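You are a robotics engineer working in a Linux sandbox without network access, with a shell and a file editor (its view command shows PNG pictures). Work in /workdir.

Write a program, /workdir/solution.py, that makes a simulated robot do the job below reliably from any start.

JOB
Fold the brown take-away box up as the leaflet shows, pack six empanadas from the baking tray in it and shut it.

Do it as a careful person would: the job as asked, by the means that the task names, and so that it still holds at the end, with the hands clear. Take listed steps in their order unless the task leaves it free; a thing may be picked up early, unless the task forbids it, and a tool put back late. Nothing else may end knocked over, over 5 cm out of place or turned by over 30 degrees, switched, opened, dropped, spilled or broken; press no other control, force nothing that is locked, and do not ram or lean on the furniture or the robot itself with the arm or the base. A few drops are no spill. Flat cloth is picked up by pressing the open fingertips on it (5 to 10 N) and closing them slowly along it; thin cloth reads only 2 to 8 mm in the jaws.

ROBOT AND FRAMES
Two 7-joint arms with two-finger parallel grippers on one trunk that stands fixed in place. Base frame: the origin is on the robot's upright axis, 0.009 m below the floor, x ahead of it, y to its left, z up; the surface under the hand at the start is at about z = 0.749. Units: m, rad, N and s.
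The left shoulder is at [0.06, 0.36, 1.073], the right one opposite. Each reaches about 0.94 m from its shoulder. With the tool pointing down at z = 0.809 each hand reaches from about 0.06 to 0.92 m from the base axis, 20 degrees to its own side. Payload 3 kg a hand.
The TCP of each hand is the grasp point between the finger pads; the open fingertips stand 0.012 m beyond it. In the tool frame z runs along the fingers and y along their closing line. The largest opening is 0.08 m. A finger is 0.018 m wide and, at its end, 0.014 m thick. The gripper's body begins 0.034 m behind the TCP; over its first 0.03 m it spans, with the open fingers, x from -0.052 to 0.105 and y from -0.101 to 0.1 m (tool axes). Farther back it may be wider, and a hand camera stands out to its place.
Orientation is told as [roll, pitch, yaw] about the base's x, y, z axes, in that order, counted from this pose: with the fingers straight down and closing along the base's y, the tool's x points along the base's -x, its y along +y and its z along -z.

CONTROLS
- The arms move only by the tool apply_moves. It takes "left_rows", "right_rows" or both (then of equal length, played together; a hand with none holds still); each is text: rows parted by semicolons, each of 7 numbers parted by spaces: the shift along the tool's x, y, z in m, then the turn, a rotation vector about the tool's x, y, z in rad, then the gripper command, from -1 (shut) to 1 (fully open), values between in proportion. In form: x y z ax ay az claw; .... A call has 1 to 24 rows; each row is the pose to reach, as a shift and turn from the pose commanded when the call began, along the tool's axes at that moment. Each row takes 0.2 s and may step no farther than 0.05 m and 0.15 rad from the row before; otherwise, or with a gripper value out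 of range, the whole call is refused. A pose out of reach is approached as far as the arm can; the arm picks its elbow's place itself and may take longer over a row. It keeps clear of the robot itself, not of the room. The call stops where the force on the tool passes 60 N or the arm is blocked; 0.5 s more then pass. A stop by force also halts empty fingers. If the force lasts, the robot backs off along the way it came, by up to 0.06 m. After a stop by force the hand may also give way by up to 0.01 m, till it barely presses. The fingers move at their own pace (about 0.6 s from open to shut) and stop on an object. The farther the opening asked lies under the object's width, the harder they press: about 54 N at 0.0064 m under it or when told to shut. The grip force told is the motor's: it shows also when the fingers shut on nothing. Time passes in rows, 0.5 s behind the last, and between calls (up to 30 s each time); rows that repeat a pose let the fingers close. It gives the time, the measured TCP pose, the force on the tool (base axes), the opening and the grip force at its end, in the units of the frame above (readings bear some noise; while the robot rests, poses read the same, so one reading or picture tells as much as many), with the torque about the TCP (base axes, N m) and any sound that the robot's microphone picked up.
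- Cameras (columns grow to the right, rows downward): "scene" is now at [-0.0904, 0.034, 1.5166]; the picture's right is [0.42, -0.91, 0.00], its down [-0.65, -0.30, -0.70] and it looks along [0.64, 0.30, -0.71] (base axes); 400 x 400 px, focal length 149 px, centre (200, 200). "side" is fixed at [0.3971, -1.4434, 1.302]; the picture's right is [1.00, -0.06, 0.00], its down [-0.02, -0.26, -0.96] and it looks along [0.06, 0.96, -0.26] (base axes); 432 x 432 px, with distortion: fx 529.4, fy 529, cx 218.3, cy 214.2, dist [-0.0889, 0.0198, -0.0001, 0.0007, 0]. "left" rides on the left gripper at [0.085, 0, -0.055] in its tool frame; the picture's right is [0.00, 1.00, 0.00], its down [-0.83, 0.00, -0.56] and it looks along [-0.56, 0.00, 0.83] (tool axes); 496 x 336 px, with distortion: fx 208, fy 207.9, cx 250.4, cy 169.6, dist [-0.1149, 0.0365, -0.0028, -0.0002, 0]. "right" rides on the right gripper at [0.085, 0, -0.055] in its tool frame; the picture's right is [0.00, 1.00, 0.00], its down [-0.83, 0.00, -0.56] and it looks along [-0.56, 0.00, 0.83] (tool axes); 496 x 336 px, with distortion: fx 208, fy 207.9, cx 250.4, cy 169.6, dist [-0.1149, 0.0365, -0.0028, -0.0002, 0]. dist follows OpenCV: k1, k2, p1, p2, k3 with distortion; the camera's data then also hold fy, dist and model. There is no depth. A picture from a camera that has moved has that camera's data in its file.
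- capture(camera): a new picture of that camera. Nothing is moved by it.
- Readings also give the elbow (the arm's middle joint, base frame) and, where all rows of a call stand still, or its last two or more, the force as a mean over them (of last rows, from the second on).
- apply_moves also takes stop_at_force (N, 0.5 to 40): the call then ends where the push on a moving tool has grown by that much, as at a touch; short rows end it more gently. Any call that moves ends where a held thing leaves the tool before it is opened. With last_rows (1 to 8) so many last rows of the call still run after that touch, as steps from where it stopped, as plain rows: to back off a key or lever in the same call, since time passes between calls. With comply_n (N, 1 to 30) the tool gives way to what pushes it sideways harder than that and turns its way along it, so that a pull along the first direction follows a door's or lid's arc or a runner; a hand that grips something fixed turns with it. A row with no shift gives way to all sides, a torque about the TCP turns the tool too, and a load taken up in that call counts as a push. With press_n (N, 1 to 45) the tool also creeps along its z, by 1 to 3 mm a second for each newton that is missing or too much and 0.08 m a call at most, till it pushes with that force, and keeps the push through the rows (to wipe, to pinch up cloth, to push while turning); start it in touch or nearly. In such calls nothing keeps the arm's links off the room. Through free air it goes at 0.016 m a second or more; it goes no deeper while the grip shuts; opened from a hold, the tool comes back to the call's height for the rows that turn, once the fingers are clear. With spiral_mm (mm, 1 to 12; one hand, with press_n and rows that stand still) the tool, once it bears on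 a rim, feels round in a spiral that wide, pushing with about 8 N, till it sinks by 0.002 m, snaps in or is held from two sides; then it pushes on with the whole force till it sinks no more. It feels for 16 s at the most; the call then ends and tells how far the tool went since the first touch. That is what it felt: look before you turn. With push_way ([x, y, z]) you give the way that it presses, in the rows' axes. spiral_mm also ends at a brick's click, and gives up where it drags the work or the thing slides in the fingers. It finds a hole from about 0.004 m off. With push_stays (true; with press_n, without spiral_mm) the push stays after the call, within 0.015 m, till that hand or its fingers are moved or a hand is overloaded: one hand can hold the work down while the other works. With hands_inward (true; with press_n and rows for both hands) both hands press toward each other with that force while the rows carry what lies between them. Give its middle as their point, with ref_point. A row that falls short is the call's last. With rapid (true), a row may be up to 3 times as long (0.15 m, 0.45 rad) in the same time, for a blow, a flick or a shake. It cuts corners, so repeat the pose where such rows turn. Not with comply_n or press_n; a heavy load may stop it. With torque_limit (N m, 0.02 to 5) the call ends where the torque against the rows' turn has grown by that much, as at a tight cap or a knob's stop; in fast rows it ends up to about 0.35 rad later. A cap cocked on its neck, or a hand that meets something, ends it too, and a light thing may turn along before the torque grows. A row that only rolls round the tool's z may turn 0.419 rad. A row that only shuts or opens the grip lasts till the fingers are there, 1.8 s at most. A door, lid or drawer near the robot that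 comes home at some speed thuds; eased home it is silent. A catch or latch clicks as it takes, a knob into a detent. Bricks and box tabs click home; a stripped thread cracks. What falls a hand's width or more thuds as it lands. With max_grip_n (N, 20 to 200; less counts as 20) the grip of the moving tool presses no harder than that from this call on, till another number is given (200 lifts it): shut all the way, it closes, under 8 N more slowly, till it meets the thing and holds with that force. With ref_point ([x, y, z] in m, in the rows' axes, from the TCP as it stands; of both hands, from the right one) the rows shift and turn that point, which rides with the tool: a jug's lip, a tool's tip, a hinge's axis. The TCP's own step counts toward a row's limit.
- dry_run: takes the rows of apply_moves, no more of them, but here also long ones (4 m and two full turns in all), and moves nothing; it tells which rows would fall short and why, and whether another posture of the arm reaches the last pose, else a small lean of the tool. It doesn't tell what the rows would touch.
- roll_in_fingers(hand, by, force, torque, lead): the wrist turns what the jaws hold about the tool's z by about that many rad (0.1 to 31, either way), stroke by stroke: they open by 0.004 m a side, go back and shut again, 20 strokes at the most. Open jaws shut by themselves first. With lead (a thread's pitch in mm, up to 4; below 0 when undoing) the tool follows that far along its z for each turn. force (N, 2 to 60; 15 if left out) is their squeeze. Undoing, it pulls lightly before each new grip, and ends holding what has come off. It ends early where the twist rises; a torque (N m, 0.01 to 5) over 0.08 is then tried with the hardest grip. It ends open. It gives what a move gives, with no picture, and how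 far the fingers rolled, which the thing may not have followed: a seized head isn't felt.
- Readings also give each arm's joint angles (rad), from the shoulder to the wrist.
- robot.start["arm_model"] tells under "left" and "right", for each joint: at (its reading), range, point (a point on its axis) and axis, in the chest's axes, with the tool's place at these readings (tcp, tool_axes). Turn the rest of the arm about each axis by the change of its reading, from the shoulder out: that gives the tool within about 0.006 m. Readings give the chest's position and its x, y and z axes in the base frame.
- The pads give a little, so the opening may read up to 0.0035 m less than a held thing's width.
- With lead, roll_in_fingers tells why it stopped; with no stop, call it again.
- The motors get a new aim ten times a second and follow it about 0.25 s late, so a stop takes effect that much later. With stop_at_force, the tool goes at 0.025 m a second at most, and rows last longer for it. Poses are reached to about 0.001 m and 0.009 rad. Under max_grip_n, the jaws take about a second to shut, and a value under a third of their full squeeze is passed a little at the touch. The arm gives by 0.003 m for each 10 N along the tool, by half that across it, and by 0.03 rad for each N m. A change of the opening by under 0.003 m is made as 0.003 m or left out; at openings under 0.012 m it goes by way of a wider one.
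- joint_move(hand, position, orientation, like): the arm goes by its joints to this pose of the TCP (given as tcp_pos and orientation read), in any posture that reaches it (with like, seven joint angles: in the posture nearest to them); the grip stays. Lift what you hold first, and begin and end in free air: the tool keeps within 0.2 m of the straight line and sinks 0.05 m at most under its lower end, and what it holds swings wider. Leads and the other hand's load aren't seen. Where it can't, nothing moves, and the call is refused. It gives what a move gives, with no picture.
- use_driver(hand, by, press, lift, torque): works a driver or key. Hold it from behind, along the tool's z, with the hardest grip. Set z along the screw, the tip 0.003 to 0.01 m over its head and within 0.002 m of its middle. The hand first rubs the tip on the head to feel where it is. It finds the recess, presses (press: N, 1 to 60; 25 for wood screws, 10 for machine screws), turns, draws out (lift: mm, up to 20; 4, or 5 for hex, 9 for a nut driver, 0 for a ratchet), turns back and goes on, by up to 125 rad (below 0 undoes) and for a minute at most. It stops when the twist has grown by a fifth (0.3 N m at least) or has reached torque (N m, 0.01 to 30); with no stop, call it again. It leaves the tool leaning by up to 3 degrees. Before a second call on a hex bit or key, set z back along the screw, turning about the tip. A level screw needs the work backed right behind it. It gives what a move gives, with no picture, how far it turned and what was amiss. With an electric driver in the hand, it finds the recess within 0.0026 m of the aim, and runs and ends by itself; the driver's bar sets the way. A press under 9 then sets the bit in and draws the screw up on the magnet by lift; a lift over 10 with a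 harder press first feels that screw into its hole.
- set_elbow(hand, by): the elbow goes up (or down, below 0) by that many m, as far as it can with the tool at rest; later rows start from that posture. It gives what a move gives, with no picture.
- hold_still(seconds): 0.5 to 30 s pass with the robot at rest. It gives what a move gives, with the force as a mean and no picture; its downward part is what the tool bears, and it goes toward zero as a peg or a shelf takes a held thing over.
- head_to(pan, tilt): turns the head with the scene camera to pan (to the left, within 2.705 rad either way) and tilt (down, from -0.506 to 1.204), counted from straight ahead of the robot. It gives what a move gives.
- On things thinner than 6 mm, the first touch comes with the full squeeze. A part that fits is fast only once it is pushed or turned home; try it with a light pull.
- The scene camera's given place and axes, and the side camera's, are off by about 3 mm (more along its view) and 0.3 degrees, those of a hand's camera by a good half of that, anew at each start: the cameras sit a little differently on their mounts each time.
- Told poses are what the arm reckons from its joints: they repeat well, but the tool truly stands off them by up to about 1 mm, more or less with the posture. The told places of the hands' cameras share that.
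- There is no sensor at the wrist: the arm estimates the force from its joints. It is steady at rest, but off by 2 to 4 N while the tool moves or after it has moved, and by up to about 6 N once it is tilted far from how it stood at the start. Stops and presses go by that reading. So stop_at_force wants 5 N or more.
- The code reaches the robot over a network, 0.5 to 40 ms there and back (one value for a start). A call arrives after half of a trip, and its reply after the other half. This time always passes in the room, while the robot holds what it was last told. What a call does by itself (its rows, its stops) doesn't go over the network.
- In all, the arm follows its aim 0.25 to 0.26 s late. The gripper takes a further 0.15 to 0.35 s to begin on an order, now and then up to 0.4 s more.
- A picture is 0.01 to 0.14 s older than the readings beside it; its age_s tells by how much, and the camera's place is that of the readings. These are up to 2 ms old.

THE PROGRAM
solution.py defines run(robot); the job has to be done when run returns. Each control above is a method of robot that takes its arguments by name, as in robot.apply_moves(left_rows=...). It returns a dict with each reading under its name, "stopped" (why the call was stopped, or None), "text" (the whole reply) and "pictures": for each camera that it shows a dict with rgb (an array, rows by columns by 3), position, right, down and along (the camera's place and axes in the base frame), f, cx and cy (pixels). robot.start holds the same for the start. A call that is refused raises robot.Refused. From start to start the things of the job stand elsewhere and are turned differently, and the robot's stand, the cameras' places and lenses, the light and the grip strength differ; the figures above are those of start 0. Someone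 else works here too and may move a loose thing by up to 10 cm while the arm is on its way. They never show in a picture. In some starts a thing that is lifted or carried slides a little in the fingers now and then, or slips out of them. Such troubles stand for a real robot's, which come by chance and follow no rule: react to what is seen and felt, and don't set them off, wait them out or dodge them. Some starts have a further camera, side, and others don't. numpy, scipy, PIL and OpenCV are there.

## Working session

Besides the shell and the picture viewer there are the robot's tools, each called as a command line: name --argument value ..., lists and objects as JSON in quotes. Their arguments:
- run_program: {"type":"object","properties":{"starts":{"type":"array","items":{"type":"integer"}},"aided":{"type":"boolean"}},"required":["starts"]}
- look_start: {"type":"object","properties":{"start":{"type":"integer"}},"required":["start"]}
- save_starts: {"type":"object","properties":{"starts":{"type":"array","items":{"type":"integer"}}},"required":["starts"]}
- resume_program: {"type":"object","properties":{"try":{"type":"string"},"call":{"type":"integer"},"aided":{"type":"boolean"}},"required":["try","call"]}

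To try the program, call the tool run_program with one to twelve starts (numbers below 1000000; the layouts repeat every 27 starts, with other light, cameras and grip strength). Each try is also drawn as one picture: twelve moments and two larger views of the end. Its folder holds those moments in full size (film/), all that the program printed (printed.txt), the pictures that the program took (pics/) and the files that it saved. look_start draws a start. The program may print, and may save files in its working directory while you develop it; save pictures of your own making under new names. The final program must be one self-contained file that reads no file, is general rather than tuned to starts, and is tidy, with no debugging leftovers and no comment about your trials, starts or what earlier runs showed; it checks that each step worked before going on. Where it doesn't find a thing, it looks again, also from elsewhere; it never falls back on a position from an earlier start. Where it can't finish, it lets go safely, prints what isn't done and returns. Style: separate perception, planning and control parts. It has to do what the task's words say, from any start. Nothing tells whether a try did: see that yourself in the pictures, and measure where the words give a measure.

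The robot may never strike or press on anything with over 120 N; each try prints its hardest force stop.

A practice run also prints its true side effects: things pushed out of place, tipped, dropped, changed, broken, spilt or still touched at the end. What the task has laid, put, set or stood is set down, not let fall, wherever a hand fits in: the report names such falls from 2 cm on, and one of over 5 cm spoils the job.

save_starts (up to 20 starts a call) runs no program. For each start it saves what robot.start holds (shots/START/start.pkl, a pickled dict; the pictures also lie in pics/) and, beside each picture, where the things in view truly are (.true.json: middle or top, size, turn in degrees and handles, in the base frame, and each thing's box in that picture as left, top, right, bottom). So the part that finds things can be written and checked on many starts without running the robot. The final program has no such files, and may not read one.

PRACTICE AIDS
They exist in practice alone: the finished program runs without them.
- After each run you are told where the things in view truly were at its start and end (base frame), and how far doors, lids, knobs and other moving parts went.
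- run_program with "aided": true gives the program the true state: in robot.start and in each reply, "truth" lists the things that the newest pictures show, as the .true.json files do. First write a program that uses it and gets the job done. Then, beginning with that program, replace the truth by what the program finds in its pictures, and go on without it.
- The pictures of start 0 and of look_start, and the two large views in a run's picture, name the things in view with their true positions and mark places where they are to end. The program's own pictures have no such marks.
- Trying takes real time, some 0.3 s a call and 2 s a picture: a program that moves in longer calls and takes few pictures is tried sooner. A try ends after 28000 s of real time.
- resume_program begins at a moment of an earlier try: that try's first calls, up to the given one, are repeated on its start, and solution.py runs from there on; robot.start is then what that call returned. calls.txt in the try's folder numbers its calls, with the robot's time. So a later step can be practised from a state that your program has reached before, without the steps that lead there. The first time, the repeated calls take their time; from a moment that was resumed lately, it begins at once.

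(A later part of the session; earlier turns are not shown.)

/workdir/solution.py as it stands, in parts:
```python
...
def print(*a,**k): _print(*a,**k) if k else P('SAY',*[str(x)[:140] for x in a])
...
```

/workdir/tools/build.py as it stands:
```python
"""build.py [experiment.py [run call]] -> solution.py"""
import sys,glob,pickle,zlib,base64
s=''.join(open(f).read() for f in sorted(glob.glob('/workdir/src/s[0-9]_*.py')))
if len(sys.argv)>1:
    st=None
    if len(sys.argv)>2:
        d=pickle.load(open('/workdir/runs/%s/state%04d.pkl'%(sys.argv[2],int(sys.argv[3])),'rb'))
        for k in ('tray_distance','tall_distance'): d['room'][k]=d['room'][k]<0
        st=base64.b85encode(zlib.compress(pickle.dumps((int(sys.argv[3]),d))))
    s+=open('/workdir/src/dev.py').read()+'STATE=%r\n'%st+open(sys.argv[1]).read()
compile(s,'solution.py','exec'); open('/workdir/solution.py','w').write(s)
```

run_program --starts '[18]' --aided true

```text
start 18: the program ran to its end; ended at 68 s after 41 calls; force stops 0; side effects: none; picture: runs/086_start18/film.png
truly, at the start (base frame, m): brown take-away box middle [0.539, 0.033, 0.747], turned 162.0 degrees; empanada middle [0.586, 0.366, 0.761], turned -133.0 degrees; brown take-away box inside top [0.538, 0.031, 0.749], turned 162.0 degrees; empanada middle [0.662, 0.581, 0.761], turned -127.0 degrees; empanada middle [0.525, 0.417, 0.761], turned -126.0 degrees; empanada middle [0.654, 0.447, 0.761], turned -128.0 degrees; empanada middle [0.723, 0.529, 0.761], turned -132.0 degrees; empanada middle [0.593, 0.499, 0.761], turned -135.0 degrees; baking tray middle [0.624, 0.473, 0.75], turned -40.0 degrees; brown take-away box right side middle [0.413, 0.074, 0.747], turned to 0.0 degrees (shut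 90.0, open 0.0); brown take-away box right front ear middle [0.454, 0.199, 0.747], turned to -0.0 degrees (shut 90.0, open 0.0); brown take-away box front wall middle [0.58, 0.158, 0.747], turned to -0.0 degrees (shut 90.0, open 0.0); brown take-away box wall top middle [0.589, 0.186, 0.747], turned to -0.0 degrees (shut 90.0, open 0.0); brown take-away box inner wall middle [0.598, 0.213, 0.747], turned to -0.0 degrees (shut 90.0, open 0.0); brown take-away box right back ear middle [0.372, -0.051, 0.747], turned to 0.0 degrees (shut 90.0, open 0.0); brown take-away box back wall middle [0.498, -0.093, 0.747], turned to -0.0 degrees (shut 90.0, open 0.0)
truly, at the end (base frame, m): brown take-away box middle [0.539, 0.033, 0.747], turned 162.0 degrees; empanada middle [0.586, 0.366, 0.761], turned -133.0 degrees; brown take-away box inside top [0.538, 0.031, 0.749], turned 162.0 degrees; empanada middle [0.662, 0.581, 0.761], turned -127.0 degrees; empanada middle [0.525, 0.417, 0.761], turned -126.0 degrees; empanada middle [0.654, 0.447, 0.761], turned -128.0 degrees; empanada middle [0.723, 0.529, 0.761], turned -132.0 degrees; empanada middle [0.593, 0.499, 0.761], turned -135.0 degrees; baking tray middle [0.624, 0.473, 0.75], turned -40.0 degrees; scrap tray middle [0.595, -0.664, 0.758], turned -99.0 degrees; brown take-away box lid flap middle [0.421, -0.331, 0.747], turned to 0.0 degrees (shut 90.0, open 0.0); brown take-away box right front ear middle [0.454, 0.199, 0.747], turned to -0.0 degrees (shut 90.0, open 0.0); brown take-away box inner wall middle [0.598, 0.213, 0.747], turned to -0.0 degrees (shut 90.0, open 0.0); brown take-away box wall top middle [0.589, 0.186, 0.747], turned to -0.0 degrees (shut 90.0, open 0.0); brown take-away box left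 lid wing middle [0.575, -0.256, 0.747], turned to 0.0 degrees (shut 90.0, open 0.0); brown take-away box lid middle [0.459, -0.214, 0.747], turned to 0.0 degrees (shut 90.0, open 0.0)
truly, parts that move: brown take-away box right side turns from 90 (shut) to 0 (open) degrees: 0 at the start, 0 to 0 on the way, 0 at the end; brown take-away box right front ear turns from 90 (shut) to 0 (open) degrees: -0 at the start, -0 to -0 on the way, -0 at the end; brown take-away box front wall turns from 90 (shut) to 0 (open) degrees: -0 at the start, -0 to -0 on the way, -0 at the end; brown take-away box wall top turns from 90 (shut) to 0 (open) degrees: -0 at the start, -0 to -0 on the way, -0 at the end; brown take-away box inner wall turns from 90 (shut) to 0 (open) degrees: -0 at the start, -0 to -0 on the way, -0 at the end; brown take-away box right back ear turns from 90 (shut) to 0 (open) degrees: 0 at the start, 0 to 0 on the way, 0 at the end; brown take-away box back wall turns from 90 (shut) to 0 (open) degrees: -0 at the start, -0 to -0 on the way, -0 at the end; brown take-away box right lid wing turns from 90 (shut) to 0 (open) degrees: 0 at the start, 0 to 0 on the way, 0 at the end
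```

```bash
cd /workdir && cut -c1-210 runs/086*/log.txt | sed 's/out of reach, approached as far as the arm can//'; tail -3 runs/086*/printed.txt
```

```text
#8 sv [0.5381 0.0328 0.7461] -18.1 [0.6308 0.4748 0.7461] [0.6072 0.3989]
#15 sv [0.5379 0.0332 0.746 ] -18.1 [0.6342 0.4854 0.746 ] [0.6069 0.4001]
#23 sv [0.538  0.0333 0.7455] -18.1 [0.6305 0.4817 0.7455] [0.6067 0.4022]
#31 ! run 2081 left hand : row 20 (row 20: joint 7 at its end (1 is at the shoulder); short by 0.0 m and 0.052 rad)
#31 stuck [ 1.8  1.6 -1.7  2.   1.6  1.7  2.1]
#34 ! rest 1091 left hand : row 2 (row 2: joint 7 at its end (1 is at the shoulder); short by 0.018 m and 0.14 rad)
#35 rest {'left', 'right'} [-0.1 -0.3 -0.1  2.5 -0.   0.9 -0.7]
#37 ! run 2081 right hand : row 15 (row 15: joint 7 at its end (1 is at the shoulder); short by 0.0 m and 0.175 rad)
#37 stuck [ 1.8  1.6 -1.6  1.8  1.6  1.6  2.1]
#40 ! rest 1091 right hand : row 2 (row 2: joint 7 at its end (1 is at the shoulder); short by 0.021 m and 0.14 rad)
#41 rest {'left', 'right'} [-0.2 -0.3 -0.2  2.5 -0.1  0.9 -0.6]
```

```bash
cd /workdir && python tools/build.py && python tools/lint.py && cp solution.py final_v1.py && cp -r src src_v1 && python -c "
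import random
random.seed(5); L=list(range(27)); random.shuffle(L)
S=[27*random.randrange(100,30000)+k for k in L]; print(S); print(L)"
```

```text
1979 lines
undefined set()
[770150, 680167, 347251, 143895, 676791, 707953, 66365, 125493, 549414, 548989, 396258, 114780, 119708, 4281, 773679, 7403, 188002, 687130, 193334, 149418, 774565, 150005, 258655, 280190, 178682, 479771, 777835]
[2, 10, 4, 12, 9, 13, 26, 24, 18, 25, 6, 3, 17, 15, 21, 5, 1, 7, 14, 0, 16, 20, 22, 11, 23, 8, 19]
```

run_program --starts '[770150,680167,347251,143895,676791,707953]'

```text
start 770150: the program ran to its end; ended at 1357 s after 918 calls; force stops 0; side effects: none; picture: runs/087_start770150/film.png
truly, at the start (base frame, m): brown take-away box middle [0.598, 0.103, 0.738], turned 164.0 degrees; empanada middle [0.689, 0.407, 0.753], turned 152.0 degrees; brown take-away box inside top [0.597, 0.101, 0.739], turned 164.0 degrees; empanada middle [0.505, 0.496, 0.753], turned 151.0 degrees; empanada middle [0.722, 0.476, 0.753], turned 157.0 degrees; empanada middle [0.63, 0.52, 0.753], turned 149.0 degrees; empanada middle [0.538, 0.565, 0.753], turned 158.0 degrees; empanada middle [0.597, 0.451, 0.753], turned 156.0 degrees; brown take-away box right front ear middle [0.507, 0.266, 0.738], turned to -0.0 degrees (shut 90.0, open 0.0); baking tray middle [0.613, 0.485, 0.741], turned -116.0 degrees; brown take-away box back wall middle [0.561, -0.024, 0.738], turned to -0.0 degrees (shut 90.0, open 0.0); brown take-away box left back ear middle [0.688, -0.06, 0.738], turned to 0.0 degrees (shut 90.0, open 0.0); brown take-away box left side middle [0.725, 0.066, 0.738], turned to 0.0 degrees (shut 90.0, open 0.0); brown take-away box lid middle [0.526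, -0.147, 0.738], turned to 0.0 degrees (shut 90.0, open 0.0); box leaflet middle [0.9, -0.019, 0.869], turned -90.0 degrees; brown take-away box right back ear middle [0.434, 0.013, 0.738], turned to 0.0 degrees (shut 90.0, open 0.0)
truly, at the end (base frame, m): brown take-away box middle [0.567, 0.031, 0.738], turned -179.0 degrees; empanada middle [0.618, -0.037, 0.751], turned -175.0 degrees; brown take-away box inside top [0.567, 0.029, 0.739], turned -179.0 degrees; empanada middle [0.615, 0.092, 0.751], turned -175.0 degrees; empanada middle [0.613, 0.024, 0.751], turned 180.0 degrees; empanada middle [0.52, -0.04, 0.751], turned 175.0 degrees; empanada middle [0.518, 0.09, 0.751], turned -179.0 degrees; empanada middle [0.52, 0.024, 0.751], turned -179.0 degrees; brown take-away box right front ear middle [0.489, 0.133, 0.764], turned to 89.6 degrees (shut 90.0, open 0.0); brown take-away box wall top middle [0.566, 0.134, 0.791], turned to 81.9 degrees (shut 90.0, open 0.0); brown take-away box right back ear middle [0.491, -0.073, 0.764], turned to 90.0 degrees (shut 90.0, open 0.0); brown take-away box front wall middle [0.566, 0.137, 0.764], turned to 89.5 degrees (shut 90.0, open 0.0); brown take-away box inner wall middle [0.566, 0.13, 0.765], turned to 97.3 degrees (shut 90.0, open 0.0); brown take-away box lid flap middle [0.566, 0.128, 0.762], turned to 89.0 degrees (shut 90.0, open 0.0); brown take-away box right lid wing middle [0.464, 0.029, 0.766], turned to 88.0 degrees (shut 90.0, open 0.0); brown take-away box right side middle [0.461, 0.03, 0.764], turned to 89.8 degrees (shut 90.0, open 0.0)
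truly, parts that move: brown take-away box right front ear turns from 90 (shut) to 0 (open) degrees: -0 at the start, -0 to 152.3 on the way, 89.6 at the end; brown take-away box back wall turns from 90 (shut) to 0 (open) degrees: -0 at the start, -0.9 to 90.5 on the way, 90.4 at the end; brown take-away box left back ear turns from 90 (shut) to 0 (open) degrees: 0 at the start, -3.7 to 152.8 on the way, 90 at the end; brown take-away box left side turns from 90 (shut) to 0 (open) degrees: 0 at the start, 0 to 137.7 on the way, 89.4 at the end; brown take-away box lid turns from 90 (shut) to 0 (open) degrees: 0 at the start, -1.8 to 91.4 on the way, 91.4 at the end; brown take-away box right back ear turns from 90 (shut) to 0 (open) degrees: 0 at the start, 0 to 154.9 on the way, 90 at the end; brown take-away box right lid wing turns from 90 (shut) to 0 (open) degrees: 0 at the start, 0 to 106.7 on the way, 88 at the end; brown take-away box lid flap turns from 90 (shut) to 0 (open) degrees: 0 at the start, 0 to 143 on the way, 89 at the end
The box is folded, packed with six empanadas and shut.

start 680167: the program ran to its end; ended at 1693 s after 1254 calls; force stops 1, the hardest at 60 N; side effects: none; picture: runs/087_start680167/film.png
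truly, at the start (base frame, m): brown take-away box middle [0.511, 0.181, 0.734], turned 175.0 degrees; empanada middle [0.326, 0.559, 0.749], turned -168.0 degrees; brown take-away box inside top [0.511, 0.18, 0.736], turned 175.0 degrees; empanada middle [0.338, 0.48, 0.749], turned -175.0 degrees; empanada middle [0.551, 0.592, 0.749], turned -169.0 degrees; empanada middle [0.563, 0.513, 0.749], turned -174.0 degrees; empanada middle [0.45, 0.496, 0.749], turned -170.0 degrees; empanada middle [0.439, 0.575, 0.749], turned -177.0 degrees; baking tray middle [0.445, 0.535, 0.738], turned -82.0 degrees; brown take-away box back wall middle [0.499, 0.05, 0.734], turned to -0.0 degrees (shut 90.0, open 0.0); brown take-away box right back ear middle [0.367, 0.062, 0.734], turned to 0.0 degrees (shut 90.0, open 0.0); brown take-away box lid middle [0.487, -0.077, 0.734], turned to 0.0 degrees (shut 90.0, open 0.0); brown take-away box left back ear middle [0.63, 0.038, 0.734], turned to 0.0 degrees (shut 90.0, open 0.0); brown take-away box inner wall middle [0.528, 0.37, 0.734], turned to -0.0 degrees (shut 90.0, open 0.0); brown take-away box right lid wing middle [0.364, -0.07, 0.734], turned to 0.0 degrees (shut 90.0, open 0.0); brown take-away box right side middle [0.379, 0.193, 0.734], turned to 0.0 degrees (shut 90.0, open 0.0)
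truly, at the end (base frame, m): brown take-away box middle [0.534, 0.08, 0.734], turned -176.0 degrees; empanada middle [0.586, 0.021, 0.747], turned -175.0 degrees; brown take-away box inside top [0.534, 0.079, 0.736], turned -176.0 degrees; empanada middle [0.575, 0.144, 0.747], turned -173.0 degrees; empanada middle [0.581, 0.079, 0.747], turned -174.0 degrees; empanada middle [0.493, 0.011, 0.747], turned -175.0 degrees; empanada middle [0.485, 0.133, 0.747], turned -175.0 degrees; empanada middle [0.491, 0.071, 0.747], turned -174.0 degrees; brown take-away box wall top middle [0.526, 0.183, 0.787], turned to 81.8 degrees (shut 90.0, open 0.0); brown take-away box right front ear middle [0.45, 0.177, 0.761], turned to 89.6 degrees (shut 90.0, open 0.0); brown take-away box front wall middle [0.526, 0.186, 0.761], turned to 89.5 degrees (shut 90.0, open 0.0); brown take-away box inner wall middle [0.527, 0.18, 0.762], turned to 97.3 degrees (shut 90.0, open 0.0); brown take-away box lid flap middle [0.527, 0.177, 0.758], turned to 88.5 degrees (shut 90.0, open 0.0); brown take-away box lid middle [0.535, 0.076, 0.784], turned to 91.8 degrees (shut 90.0, open 0.0); brown take-away box right back ear middle [0.465, -0.028, 0.761], turned to 90.0 degrees (shut 90.0, open 0.0); brown take-away box left front ear middle [0.603, 0.189, 0.761], turned to 89.6 degrees (shut 90.0, open 0.0)
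truly, parts that move: brown take-away box back wall turns from 90 (shut) to 0 (open) degrees: -0 at the start, -0.8 to 90.5 on the way, 90 at the end; brown take-away box right back ear turns from 90 (shut) to 0 (open) degrees: 0 at the start, -2.1 to 155.6 on the way, 90 at the end; brown take-away box lid turns from 90 (shut) to 0 (open) degrees: 0 at the start, 0 to 91.8 on the way, 91.8 at the end; brown take-away box left back ear turns from 90 (shut) to 0 (open) degrees: 0 at the start, -5 to 152.6 on the way, 91.7 at the end; brown take-away box inner wall turns from 90 (shut) to 0 (open) degrees: -0 at the start, -0 to 128 on the way, 97.3 at the end; brown take-away box right lid wing turns from 90 (shut) to 0 (open) degrees: 0 at the start, 0 to 105.3 on the way, 88.1 at the end; brown take-away box right side turns from 90 (shut) to 0 (open) degrees: 0 at the start, 0 to 136.7 on the way, 89.9 at the end; brown take-away box wall top turns from 90 (shut) to 0 (open) degrees: -0 at the start, -2.5 to 83.9 on the way, 81.8 at the end
The box is folded, packed with six empanadas and shut.

start 347251: the program ran to its end; ended at 1725 s after 1149 calls; force stops 0; side effects: none; picture: runs/087_start347251/film.png
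truly, at the start (base frame, m): brown take-away box middle [0.537, -0.146, 0.75], turned 171.0 degrees; empanada middle [0.491, 0.255, 0.763], turned 145.0 degrees; brown take-away box inside top [0.536, -0.147, 0.751], turned 171.0 degrees; empanada middle [0.623, 0.27, 0.763], turned 143.0 degrees; empanada middle [0.711, 0.215, 0.763], turned 151.0 degrees; empanada middle [0.58, 0.2, 0.763], turned 150.0 degrees; empanada middle [0.668, 0.146, 0.763], turned 146.0 degrees; empanada middle [0.534, 0.324, 0.763], turned 152.0 degrees; brown take-away box left side middle [0.668, -0.167, 0.75], turned to 0.0 degrees (shut 90.0, open 0.0); brown take-away box back wall middle [0.516, -0.276, 0.75], turned to -0.0 degrees (shut 90.0, open 0.0); brown take-away box front wall middle [0.558, -0.015, 0.75], turned to -0.0 degrees (shut 90.0, open 0.0); brown take-away box right side middle [0.406, -0.125, 0.75], turned to 0.0 degrees (shut 90.0, open 0.0); brown take-away box left back ear middle [0.646, -0.297, 0.75], turned to 0.0 degrees (shut 90.0, open 0.0); brown take-away box wall top middle [0.562, 0.013, 0.75], turned to -0.0 degrees (shut 90.0, open 0.0); brown take-away box left front ear middle [0.688, -0.037, 0.75], turned to -0.0 degrees (shut 90.0, open 0.0); baking tray middle [0.601, 0.235, 0.753], turned -122.0 degrees
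truly, at the end (base frame, m): brown take-away box middle [0.464, -0.143, 0.75], turned -171.0 degrees; empanada middle [0.522, -0.206, 0.762], turned -175.0 degrees; brown take-away box inside top [0.464, -0.145, 0.751], turned -171.0 degrees; empanada middle [0.504, -0.075, 0.762], turned -170.0 degrees; empanada middle [0.511, -0.143, 0.762], turned -172.0 degrees; empanada middle [0.427, -0.221, 0.762], turned -175.0 degrees; empanada middle [0.406, -0.093, 0.762], turned -174.0 degrees; empanada middle [0.417, -0.157, 0.762], turned -171.0 degrees; brown take-away box wall top middle [0.447, -0.042, 0.803], turned to 82.8 degrees (shut 90.0, open 0.0); brown take-away box right front ear middle [0.371, -0.054, 0.776], turned to 89.6 degrees (shut 90.0, open 0.0); brown take-away box back wall middle [0.481, -0.248, 0.776], turned to 90.2 degrees (shut 90.0, open 0.0); brown take-away box right back ear middle [0.403, -0.257, 0.776], turned to 89.8 degrees (shut 90.0, open 0.0); brown take-away box front wall middle [0.447, -0.039, 0.776], turned to 89.5 degrees (shut 90.0, open 0.0); brown take-away box inner wall middle [0.448, -0.045, 0.777], turned to 96.4 degrees (shut 90.0, open 0.0); brown take-away box lid flap middle [0.448, -0.048, 0.774], turned to 88.8 degrees (shut 90.0, open 0.0); brown take-away box left back ear middle [0.557, -0.232, 0.776], turned to 90.0 degrees (shut 90.0, open 0.0)
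truly, parts that move: brown take-away box left side turns from 90 (shut) to 0 (open) degrees: 0 at the start, 0 to 137 on the way, 89.4 at the end; brown take-away box back wall turns from 90 (shut) to 0 (open) degrees: -0 at the start, -1.1 to 90.5 on the way, 90.2 at the end; brown take-away box front wall turns from 90 (shut) to 0 (open) degrees: -0 at the start, -0.1 to 92 on the way, 89.5 at the end; brown take-away box right side turns from 90 (shut) to 0 (open) degrees: 0 at the start, 0 to 137.7 on the way, 89.4 at the end; brown take-away box left back ear turns from 90 (shut) to 0 (open) degrees: 0 at the start, -2.6 to 154 on the way, 90 at the end; brown take-away box wall top turns from 90 (shut) to 0 (open) degrees: -0 at the start, -0.3 to 84.1 on the way, 82.8 at the end; brown take-away box left front ear turns from 90 (shut) to 0 (open) degrees: -0 at the start, -2.6 to 152.3 on the way, 89.6 at the end; brown take-away box right back ear turns from 90 (shut) to 0 (open) degrees: 0 at the start, -3.8 to 154 on the way, 89.8 at the end
The box is folded, packed with six empanadas and shut.

start 143895: the program ran to its end; ended at 1603 s after 1085 calls; force stops 0; side effects: none; picture: runs/087_start143895/film.png
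truly, at the start (base frame, m): brown take-away box middle [0.526, -0.425, 0.75], turned 136.0 degrees; empanada middle [0.8, -0.093, 0.764], turned -136.0 degrees; brown take-away box inside top [0.525, -0.426, 0.751], turned 136.0 degrees; empanada middle [0.819, 0.036, 0.764], turned -135.0 degrees; empanada middle [0.744, -0.032, 0.764], turned -143.0 degrees; empanada middle [0.67, -0.1, 0.764], turned -134.0 degrees; empanada middle [0.874, -0.025, 0.764], turned -140.0 degrees; empanada middle [0.725, -0.16, 0.764], turned -141.0 degrees; brown take-away box right side middle [0.43, -0.333, 0.75], turned to 0.0 degrees (shut 90.0, open 0.0); brown take-away box right front ear middle [0.522, -0.238, 0.75], turned to -0.0 degrees (shut 90.0, open 0.0); brown take-away box right back ear middle [0.339, -0.427, 0.75], turned to 0.0 degrees (shut 90.0, open 0.0); brown take-away box front wall middle [0.617, -0.33, 0.75], turned to -0.0 degrees (shut 90.0, open 0.0); brown take-away box back wall middle [0.434, -0.52, 0.75], turned to -0.0 degrees (shut 90.0, open 0.0); brown take-away box wall top middle [0.638, -0.309, 0.75], turned to -0.0 degrees (shut 90.0, open 0.0); brown take-away box inner wall middle [0.657, -0.288, 0.75], turned to -0.0 degrees (shut 90.0, open 0.0); brown take-away box right lid wing middle [0.254, -0.529, 0.75], turned to 0.0 degrees (shut 90.0, open 0.0)
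truly, at the end (base frame, m): brown take-away box middle [0.449, -0.315, 0.75], turned 170.0 degrees; empanada middle [0.486, -0.391, 0.762], turned 173.0 degrees; brown take-away box inside top [0.449, -0.317, 0.751], turned 170.0 degrees; empanada middle [0.507, -0.268, 0.762], turned 172.0 degrees; empanada middle [0.496, -0.33, 0.762], turned 170.0 degrees; empanada middle [0.397, -0.375, 0.762], turned 174.0 degrees; empanada middle [0.417, -0.253, 0.762], turned 167.0 degrees; empanada middle [0.405, -0.315, 0.762], turned 171.0 degrees; brown take-away box back wall middle [0.431, -0.419, 0.776], turned to 90.5 degrees (shut 90.0, open 0.0); brown take-away box right front ear middle [0.391, -0.2, 0.776], turned to 89.6 degrees (shut 90.0, open 0.0); brown take-away box wall top middle [0.467, -0.214, 0.803], turned to 82.9 degrees (shut 90.0, open 0.0); brown take-away box left back ear middle [0.508, -0.43, 0.776], turned to 90.0 degrees (shut 90.0, open 0.0); brown take-away box right back ear middle [0.355, -0.403, 0.776], turned to 90.0 degrees (shut 90.0, open 0.0); brown take-away box front wall middle [0.467, -0.211, 0.776], turned to 89.5 degrees (shut 90.0, open 0.0); brown take-away box inner wall middle [0.466, -0.217, 0.777], turned to 96.2 degrees (shut 90.0, open 0.0); brown take-away box lid flap middle [0.466, -0.22, 0.777], turned to 90.0 degrees (shut 90.0, open 0.0)
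truly, parts that move: brown take-away box right side turns from 90 (shut) to 0 (open) degrees: 0 at the start, 0 to 143.5 on the way, 89.9 at the end; brown take-away box right front ear turns from 90 (shut) to 0 (open) degrees: -0 at the start, -16.6 to 151.3 on the way, 89.6 at the end; brown take-away box right back ear turns from 90 (shut) to 0 (open) degrees: 0 at the start, -16.6 to 152.8 on the way, 90 at the end; brown take-away box front wall turns from 90 (shut) to 0 (open) degrees: -0 at the start, -0.1 to 90.9 on the way, 89.5 at the end; brown take-away box back wall turns from 90 (shut) to 0 (open) degrees: -0 at the start, -2.5 to 90.5 on the way, 90.5 at the end; brown take-away box wall top turns from 90 (shut) to 0 (open) degrees: -0 at the start, -2.3 to 84.1 on the way, 82.9 at the end; brown take-away box inner wall turns from 90 (shut) to 0 (open) degrees: -0 at the start, -0 to 137 on the way, 96.2 at the end; brown take-away box right lid wing turns from 90 (shut) to 0 (open) degrees: 0 at the start, 0 to 107.5 on the way, 88 at the end
The box is folded, packed with six empanadas and shut.

start 676791: the program ran to its end; ended at 1671 s after 1175 calls; force stops 0; side effects: none; picture: runs/087_start676791/film.png
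truly, at the start (base frame, m): brown take-away box middle [0.534, 0.075, 0.74], turned 157.0 degrees; empanada middle [0.709, 0.489, 0.754], turned -80.0 degrees; brown take-away box inside top [0.534, 0.074, 0.741], turned 157.0 degrees; empanada middle [0.636, 0.478, 0.754], turned -87.0 degrees; empanada middle [0.694, 0.595, 0.754], turned -84.0 degrees; empanada middle [0.651, 0.372, 0.754], turned -78.0 degrees; empanada middle [0.62, 0.584, 0.754], turned -79.0 degrees; empanada middle [0.725, 0.383, 0.754], turned -85.0 degrees; brown take-away box back wall middle [0.482, -0.046, 0.74], turned to -0.0 degrees (shut 90.0, open 0.0); baking tray middle [0.673, 0.484, 0.743], turned 8.0 degrees; brown take-away box right back ear middle [0.361, 0.007, 0.74], turned to 0.0 degrees (shut 90.0, open 0.0); brown take-away box right side middle [0.413, 0.128, 0.74], turned to 0.0 degrees (shut 90.0, open 0.0); brown take-away box left back ear middle [0.604, -0.098, 0.74], turned to 0.0 degrees (shut 90.0, open 0.0); brown take-away box left side middle [0.656, 0.022, 0.74], turned to 0.0 degrees (shut 90.0, open 0.0); brown take-away box lid middle [0.431, -0.163, 0.74], turned to 0.0 degrees (shut 90.0, open 0.0); brown take-away box right front ear middle [0.466, 0.249, 0.74], turned to -0.0 degrees (shut 90.0, open 0.0)
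truly, at the end (base frame, m): brown take-away box middle [0.559, -0.038, 0.74], turned -169.0 degrees; empanada middle [0.498, 0.008, 0.752], turned 14.0 degrees; brown take-away box inside top [0.559, -0.039, 0.741], turned -169.0 degrees; empanada middle [0.601, 0.026, 0.752], turned -172.0 degrees; empanada middle [0.623, -0.105, 0.752], turned 10.0 degrees; empanada middle [0.608, -0.038, 0.752], turned 13.0 degrees; empanada middle [0.53, -0.123, 0.752], turned -169.0 degrees; empanada middle [0.516, -0.057, 0.752], turned -170.0 degrees; brown take-away box wall top middle [0.539, 0.063, 0.792], turned to 82.3 degrees (shut 90.0, open 0.0); brown take-away box right front ear middle [0.463, 0.048, 0.766], turned to 89.6 degrees (shut 90.0, open 0.0); brown take-away box right back ear middle [0.502, -0.153, 0.766], turned to 90.3 degrees (shut 90.0, open 0.0); brown take-away box front wall middle [0.539, 0.066, 0.766], turned to 89.5 degrees (shut 90.0, open 0.0); brown take-away box inner wall middle [0.54, 0.06, 0.767], turned to 96.9 degrees (shut 90.0, open 0.0); brown take-away box lid flap middle [0.54, 0.057, 0.767], turned to 90.0 degrees (shut 90.0, open 0.0); brown take-away box back wall middle [0.579, -0.141, 0.766], turned to 90.4 degrees (shut 90.0, open 0.0); brown take-away box right lid wing middle [0.458, -0.058, 0.77], turned to 88.0 degrees (shut 90.0, open 0.0)
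truly, parts that move: brown take-away box back wall turns from 90 (shut) to 0 (open) degrees: -0 at the start, -1.1 to 90.5 on the way, 90.4 at the end; brown take-away box right back ear turns from 90 (shut) to 0 (open) degrees: 0 at the start, -1.9 to 155.1 on the way, 90.3 at the end; brown take-away box right side turns from 90 (shut) to 0 (open) degrees: 0 at the start, 0 to 136.6 on the way, 89.3 at the end; brown take-away box left back ear turns from 90 (shut) to 0 (open) degrees: 0 at the start, -12.6 to 152.9 on the way, 90 at the end; brown take-away box left side turns from 90 (shut) to 0 (open) degrees: 0 at the start, 0 to 142.1 on the way, 89.3 at the end; brown take-away box lid turns from 90 (shut) to 0 (open) degrees: 0 at the start, -1.9 to 90.3 on the way, 90.3 at the end; brown take-away box right front ear turns from 90 (shut) to 0 (open) degrees: -0 at the start, -1.9 to 152.6 on the way, 89.6 at the end; brown take-away box right lid wing turns from 90 (shut) to 0 (open) degrees: 0 at the start, 0 to 109 on the way, 88 at the end
The box is folded, packed with six empanadas and shut.

start 707953: the program ran to its end; ended at 1951 s after 1273 calls; force stops 0; side effects: none; picture: runs/087_start707953/film.png
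truly, at the start (base frame, m): brown take-away box middle [0.554, -0.045, 0.75], turned -169.0 degrees; empanada middle [0.682, 0.27, 0.764], turned 123.0 degrees; brown take-away box inside top [0.554, -0.047, 0.751], turned -169.0 degrees; empanada middle [0.628, 0.495, 0.764], turned 129.0 degrees; empanada middle [0.558, 0.446, 0.764], turned 122.0 degrees; empanada middle [0.752, 0.319, 0.764], turned 128.0 degrees; empanada middle [0.62, 0.358, 0.764], turned 127.0 degrees; empanada middle [0.69, 0.407, 0.764], turned 120.0 degrees; brown take-away box left side middle [0.684, -0.021, 0.75], turned to 0.0 degrees (shut 90.0, open 0.0); brown take-away box front wall middle [0.529, 0.084, 0.75], turned to -0.0 degrees (shut 90.0, open 0.0); brown take-away box left front ear middle [0.659, 0.109, 0.75], turned to -0.0 degrees (shut 90.0, open 0.0); brown take-away box wall top middle [0.524, 0.113, 0.75], turned to -0.0 degrees (shut 90.0, open 0.0); brown take-away box back wall middle [0.578, -0.175, 0.75], turned to -0.0 degrees (shut 90.0, open 0.0); brown take-away box inner wall middle [0.518, 0.141, 0.75], turned to -0.0 degrees (shut 90.0, open 0.0); brown take-away box left back ear middle [0.708, -0.15, 0.75], turned to 0.0 degrees (shut 90.0, open 0.0); box leaflet middle [0.869, -0.093, 0.881], turned -88.0 degrees
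truly, at the end (base frame, m): brown take-away box middle [0.517, -0.041, 0.75], turned -173.0 degrees; empanada middle [0.569, -0.1, 0.762], turned -175.0 degrees; brown take-away box inside top [0.517, -0.043, 0.751], turned -173.0 degrees; empanada middle [0.553, 0.022, 0.762], turned -175.0 degrees; empanada middle [0.56, -0.041, 0.762], turned -173.0 degrees; empanada middle [0.481, -0.111, 0.762], turned -179.0 degrees; empanada middle [0.466, 0.009, 0.762], turned -172.0 degrees; empanada middle [0.475, -0.052, 0.762], turned -173.0 degrees; brown take-away box wall top middle [0.505, 0.061, 0.803], turned to 83.0 degrees (shut 90.0, open 0.0); brown take-away box right front ear middle [0.429, 0.052, 0.776], turned to 89.6 degrees (shut 90.0, open 0.0); brown take-away box right back ear middle [0.452, -0.152, 0.776], turned to 90.0 degrees (shut 90.0, open 0.0); brown take-away box front wall middle [0.505, 0.064, 0.776], turned to 89.5 degrees (shut 90.0, open 0.0); brown take-away box inner wall middle [0.506, 0.058, 0.777], turned to 96.2 degrees (shut 90.0, open 0.0); brown take-away box lid flap middle [0.506, 0.055, 0.774], turned to 89.0 degrees (shut 90.0, open 0.0); brown take-away box back wall middle [0.529, -0.146, 0.776], turned to 90.4 degrees (shut 90.0, open 0.0); brown take-away box lid middle [0.517, -0.045, 0.799], turned to 91.4 degrees (shut 90.0, open 0.0)
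truly, parts that move: brown take-away box left side turns from 90 (shut) to 0 (open) degrees: 0 at the start, 0 to 137.2 on the way, 89.4 at the end; brown take-away box front wall turns from 90 (shut) to 0 (open) degrees: -0 at the start, -0.1 to 91.8 on the way, 89.5 at the end; brown take-away box left front ear turns from 90 (shut) to 0 (open) degrees: -0 at the start, -3 to 152.8 on the way, 89.6 at the end; brown take-away box wall top turns from 90 (shut) to 0 (open) degrees: -0 at the start, -2.5 to 84.7 on the way, 83 at the end; brown take-away box back wall turns from 90 (shut) to 0 (open) degrees: -0 at the start, -1.8 to 90.5 on the way, 90.4 at the end; brown take-away box inner wall turns from 90 (shut) to 0 (open) degrees: -0 at the start, -0 to 129.1 on the way, 96.2 at the end; brown take-away box left back ear turns from 90 (shut) to 0 (open) degrees: 0 at the start, -2.9 to 155.5 on the way, 91.9 at the end; brown take-away box right back ear turns from 90 (shut) to 0 (open) degrees: 0 at the start, -4.5 to 154.7 on the way, 90 at the end
The box is folded, packed with six empanadas and shut.
```

```bash
cd /workdir && cmp solution.py final_v1.py && echo same && ls runs | tail -12
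```

```text
same
083_start24
083_start25
083_start39
084_start25
085_start25
086_start18
087_start143895
087_start347251
087_start676791
087_start680167
087_start707953
087_start770150
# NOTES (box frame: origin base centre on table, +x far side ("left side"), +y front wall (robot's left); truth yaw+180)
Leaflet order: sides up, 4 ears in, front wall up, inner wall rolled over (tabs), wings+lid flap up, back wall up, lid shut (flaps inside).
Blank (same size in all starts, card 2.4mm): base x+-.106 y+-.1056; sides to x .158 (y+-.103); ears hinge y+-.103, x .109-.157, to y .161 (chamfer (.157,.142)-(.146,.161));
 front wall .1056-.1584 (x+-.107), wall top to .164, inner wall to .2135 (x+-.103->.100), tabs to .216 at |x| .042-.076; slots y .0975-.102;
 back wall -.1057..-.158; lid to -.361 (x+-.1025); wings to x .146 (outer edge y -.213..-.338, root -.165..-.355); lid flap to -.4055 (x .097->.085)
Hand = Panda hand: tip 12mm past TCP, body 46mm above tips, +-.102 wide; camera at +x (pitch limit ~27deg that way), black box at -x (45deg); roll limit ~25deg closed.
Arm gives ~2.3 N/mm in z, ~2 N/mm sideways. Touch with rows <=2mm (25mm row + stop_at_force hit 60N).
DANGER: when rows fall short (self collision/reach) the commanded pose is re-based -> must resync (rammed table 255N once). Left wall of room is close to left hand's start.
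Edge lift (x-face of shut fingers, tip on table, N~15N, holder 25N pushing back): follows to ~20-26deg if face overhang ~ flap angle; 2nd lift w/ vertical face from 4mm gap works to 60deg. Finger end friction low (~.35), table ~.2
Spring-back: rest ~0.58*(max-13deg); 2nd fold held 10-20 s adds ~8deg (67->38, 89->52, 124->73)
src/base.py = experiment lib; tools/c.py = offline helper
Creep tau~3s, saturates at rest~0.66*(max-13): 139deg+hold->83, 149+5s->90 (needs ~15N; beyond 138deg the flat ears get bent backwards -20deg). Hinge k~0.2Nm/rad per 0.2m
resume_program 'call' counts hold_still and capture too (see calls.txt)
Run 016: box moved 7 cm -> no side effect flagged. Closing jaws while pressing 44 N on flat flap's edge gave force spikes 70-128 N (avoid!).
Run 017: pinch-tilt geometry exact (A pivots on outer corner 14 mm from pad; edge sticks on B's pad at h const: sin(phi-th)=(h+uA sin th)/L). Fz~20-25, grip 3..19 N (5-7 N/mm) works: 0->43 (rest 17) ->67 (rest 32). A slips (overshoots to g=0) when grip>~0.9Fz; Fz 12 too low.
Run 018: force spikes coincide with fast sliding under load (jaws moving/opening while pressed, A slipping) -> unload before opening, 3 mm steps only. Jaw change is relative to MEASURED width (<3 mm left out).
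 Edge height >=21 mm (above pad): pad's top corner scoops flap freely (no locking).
Run 019/020: src/e1.py Stroke.stick (0->50/55, rest 26-28) + Stroke.fold (->136, rest 79; th=clip(.6*(phi-25),th0,25)) work. First lift needs B really ON the table at squeeze (hover 0.5 mm fails).
Run 022: e1.py ear() works (152->88); B must pass side's end wider (side may be 73deg; got 30 N). Pre-crease of inner wall goes all into H3 (141->82), H2 stays 1.
```

```bash
cd /workdir && ls runs/087_start680167 && cat runs/087_start680167/printed.txt | tail -20; grep -n -i "force" runs/087_start680167/calls.txt | grep -i -v "stop_at_force" | head -10
```

```text
calls.txt
film
film.png
pics
printed.txt
solution.py
The box is folded, packed with six empanadas and shut.
```

```bash
cd /workdir && cmp solution.py final_v1.py && echo same; ls runs | tail -4; head -20 runs/087_start680167/calls.txt | cut -c1-250; grep -n -i -E "stop" runs/087_start680167/calls.txt | cut -c1-200 | head -20
```

```text
same
087_start676791
087_start680167
087_start707953
087_start770150
1 0.0 s capture
2 0.1 s capture
3 0.2 s capture
4 2.2 s apply_moves
5 4.5 s apply_moves
6 5.8 s joint_move
7 5.8 s capture
8 5.9 s capture
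9 9.6 s apply_moves
10 11.3 s joint_move
11 15.0 s apply_moves
12 15.0 s capture
13 16.2 s apply_moves
14 16.2 s capture
15 18.7 s apply_moves
16 20.4 s apply_moves
17 21.1 s apply_moves
18 21.8 s apply_moves
19 22.5 s apply_moves
20 23.2 s apply_moves
```

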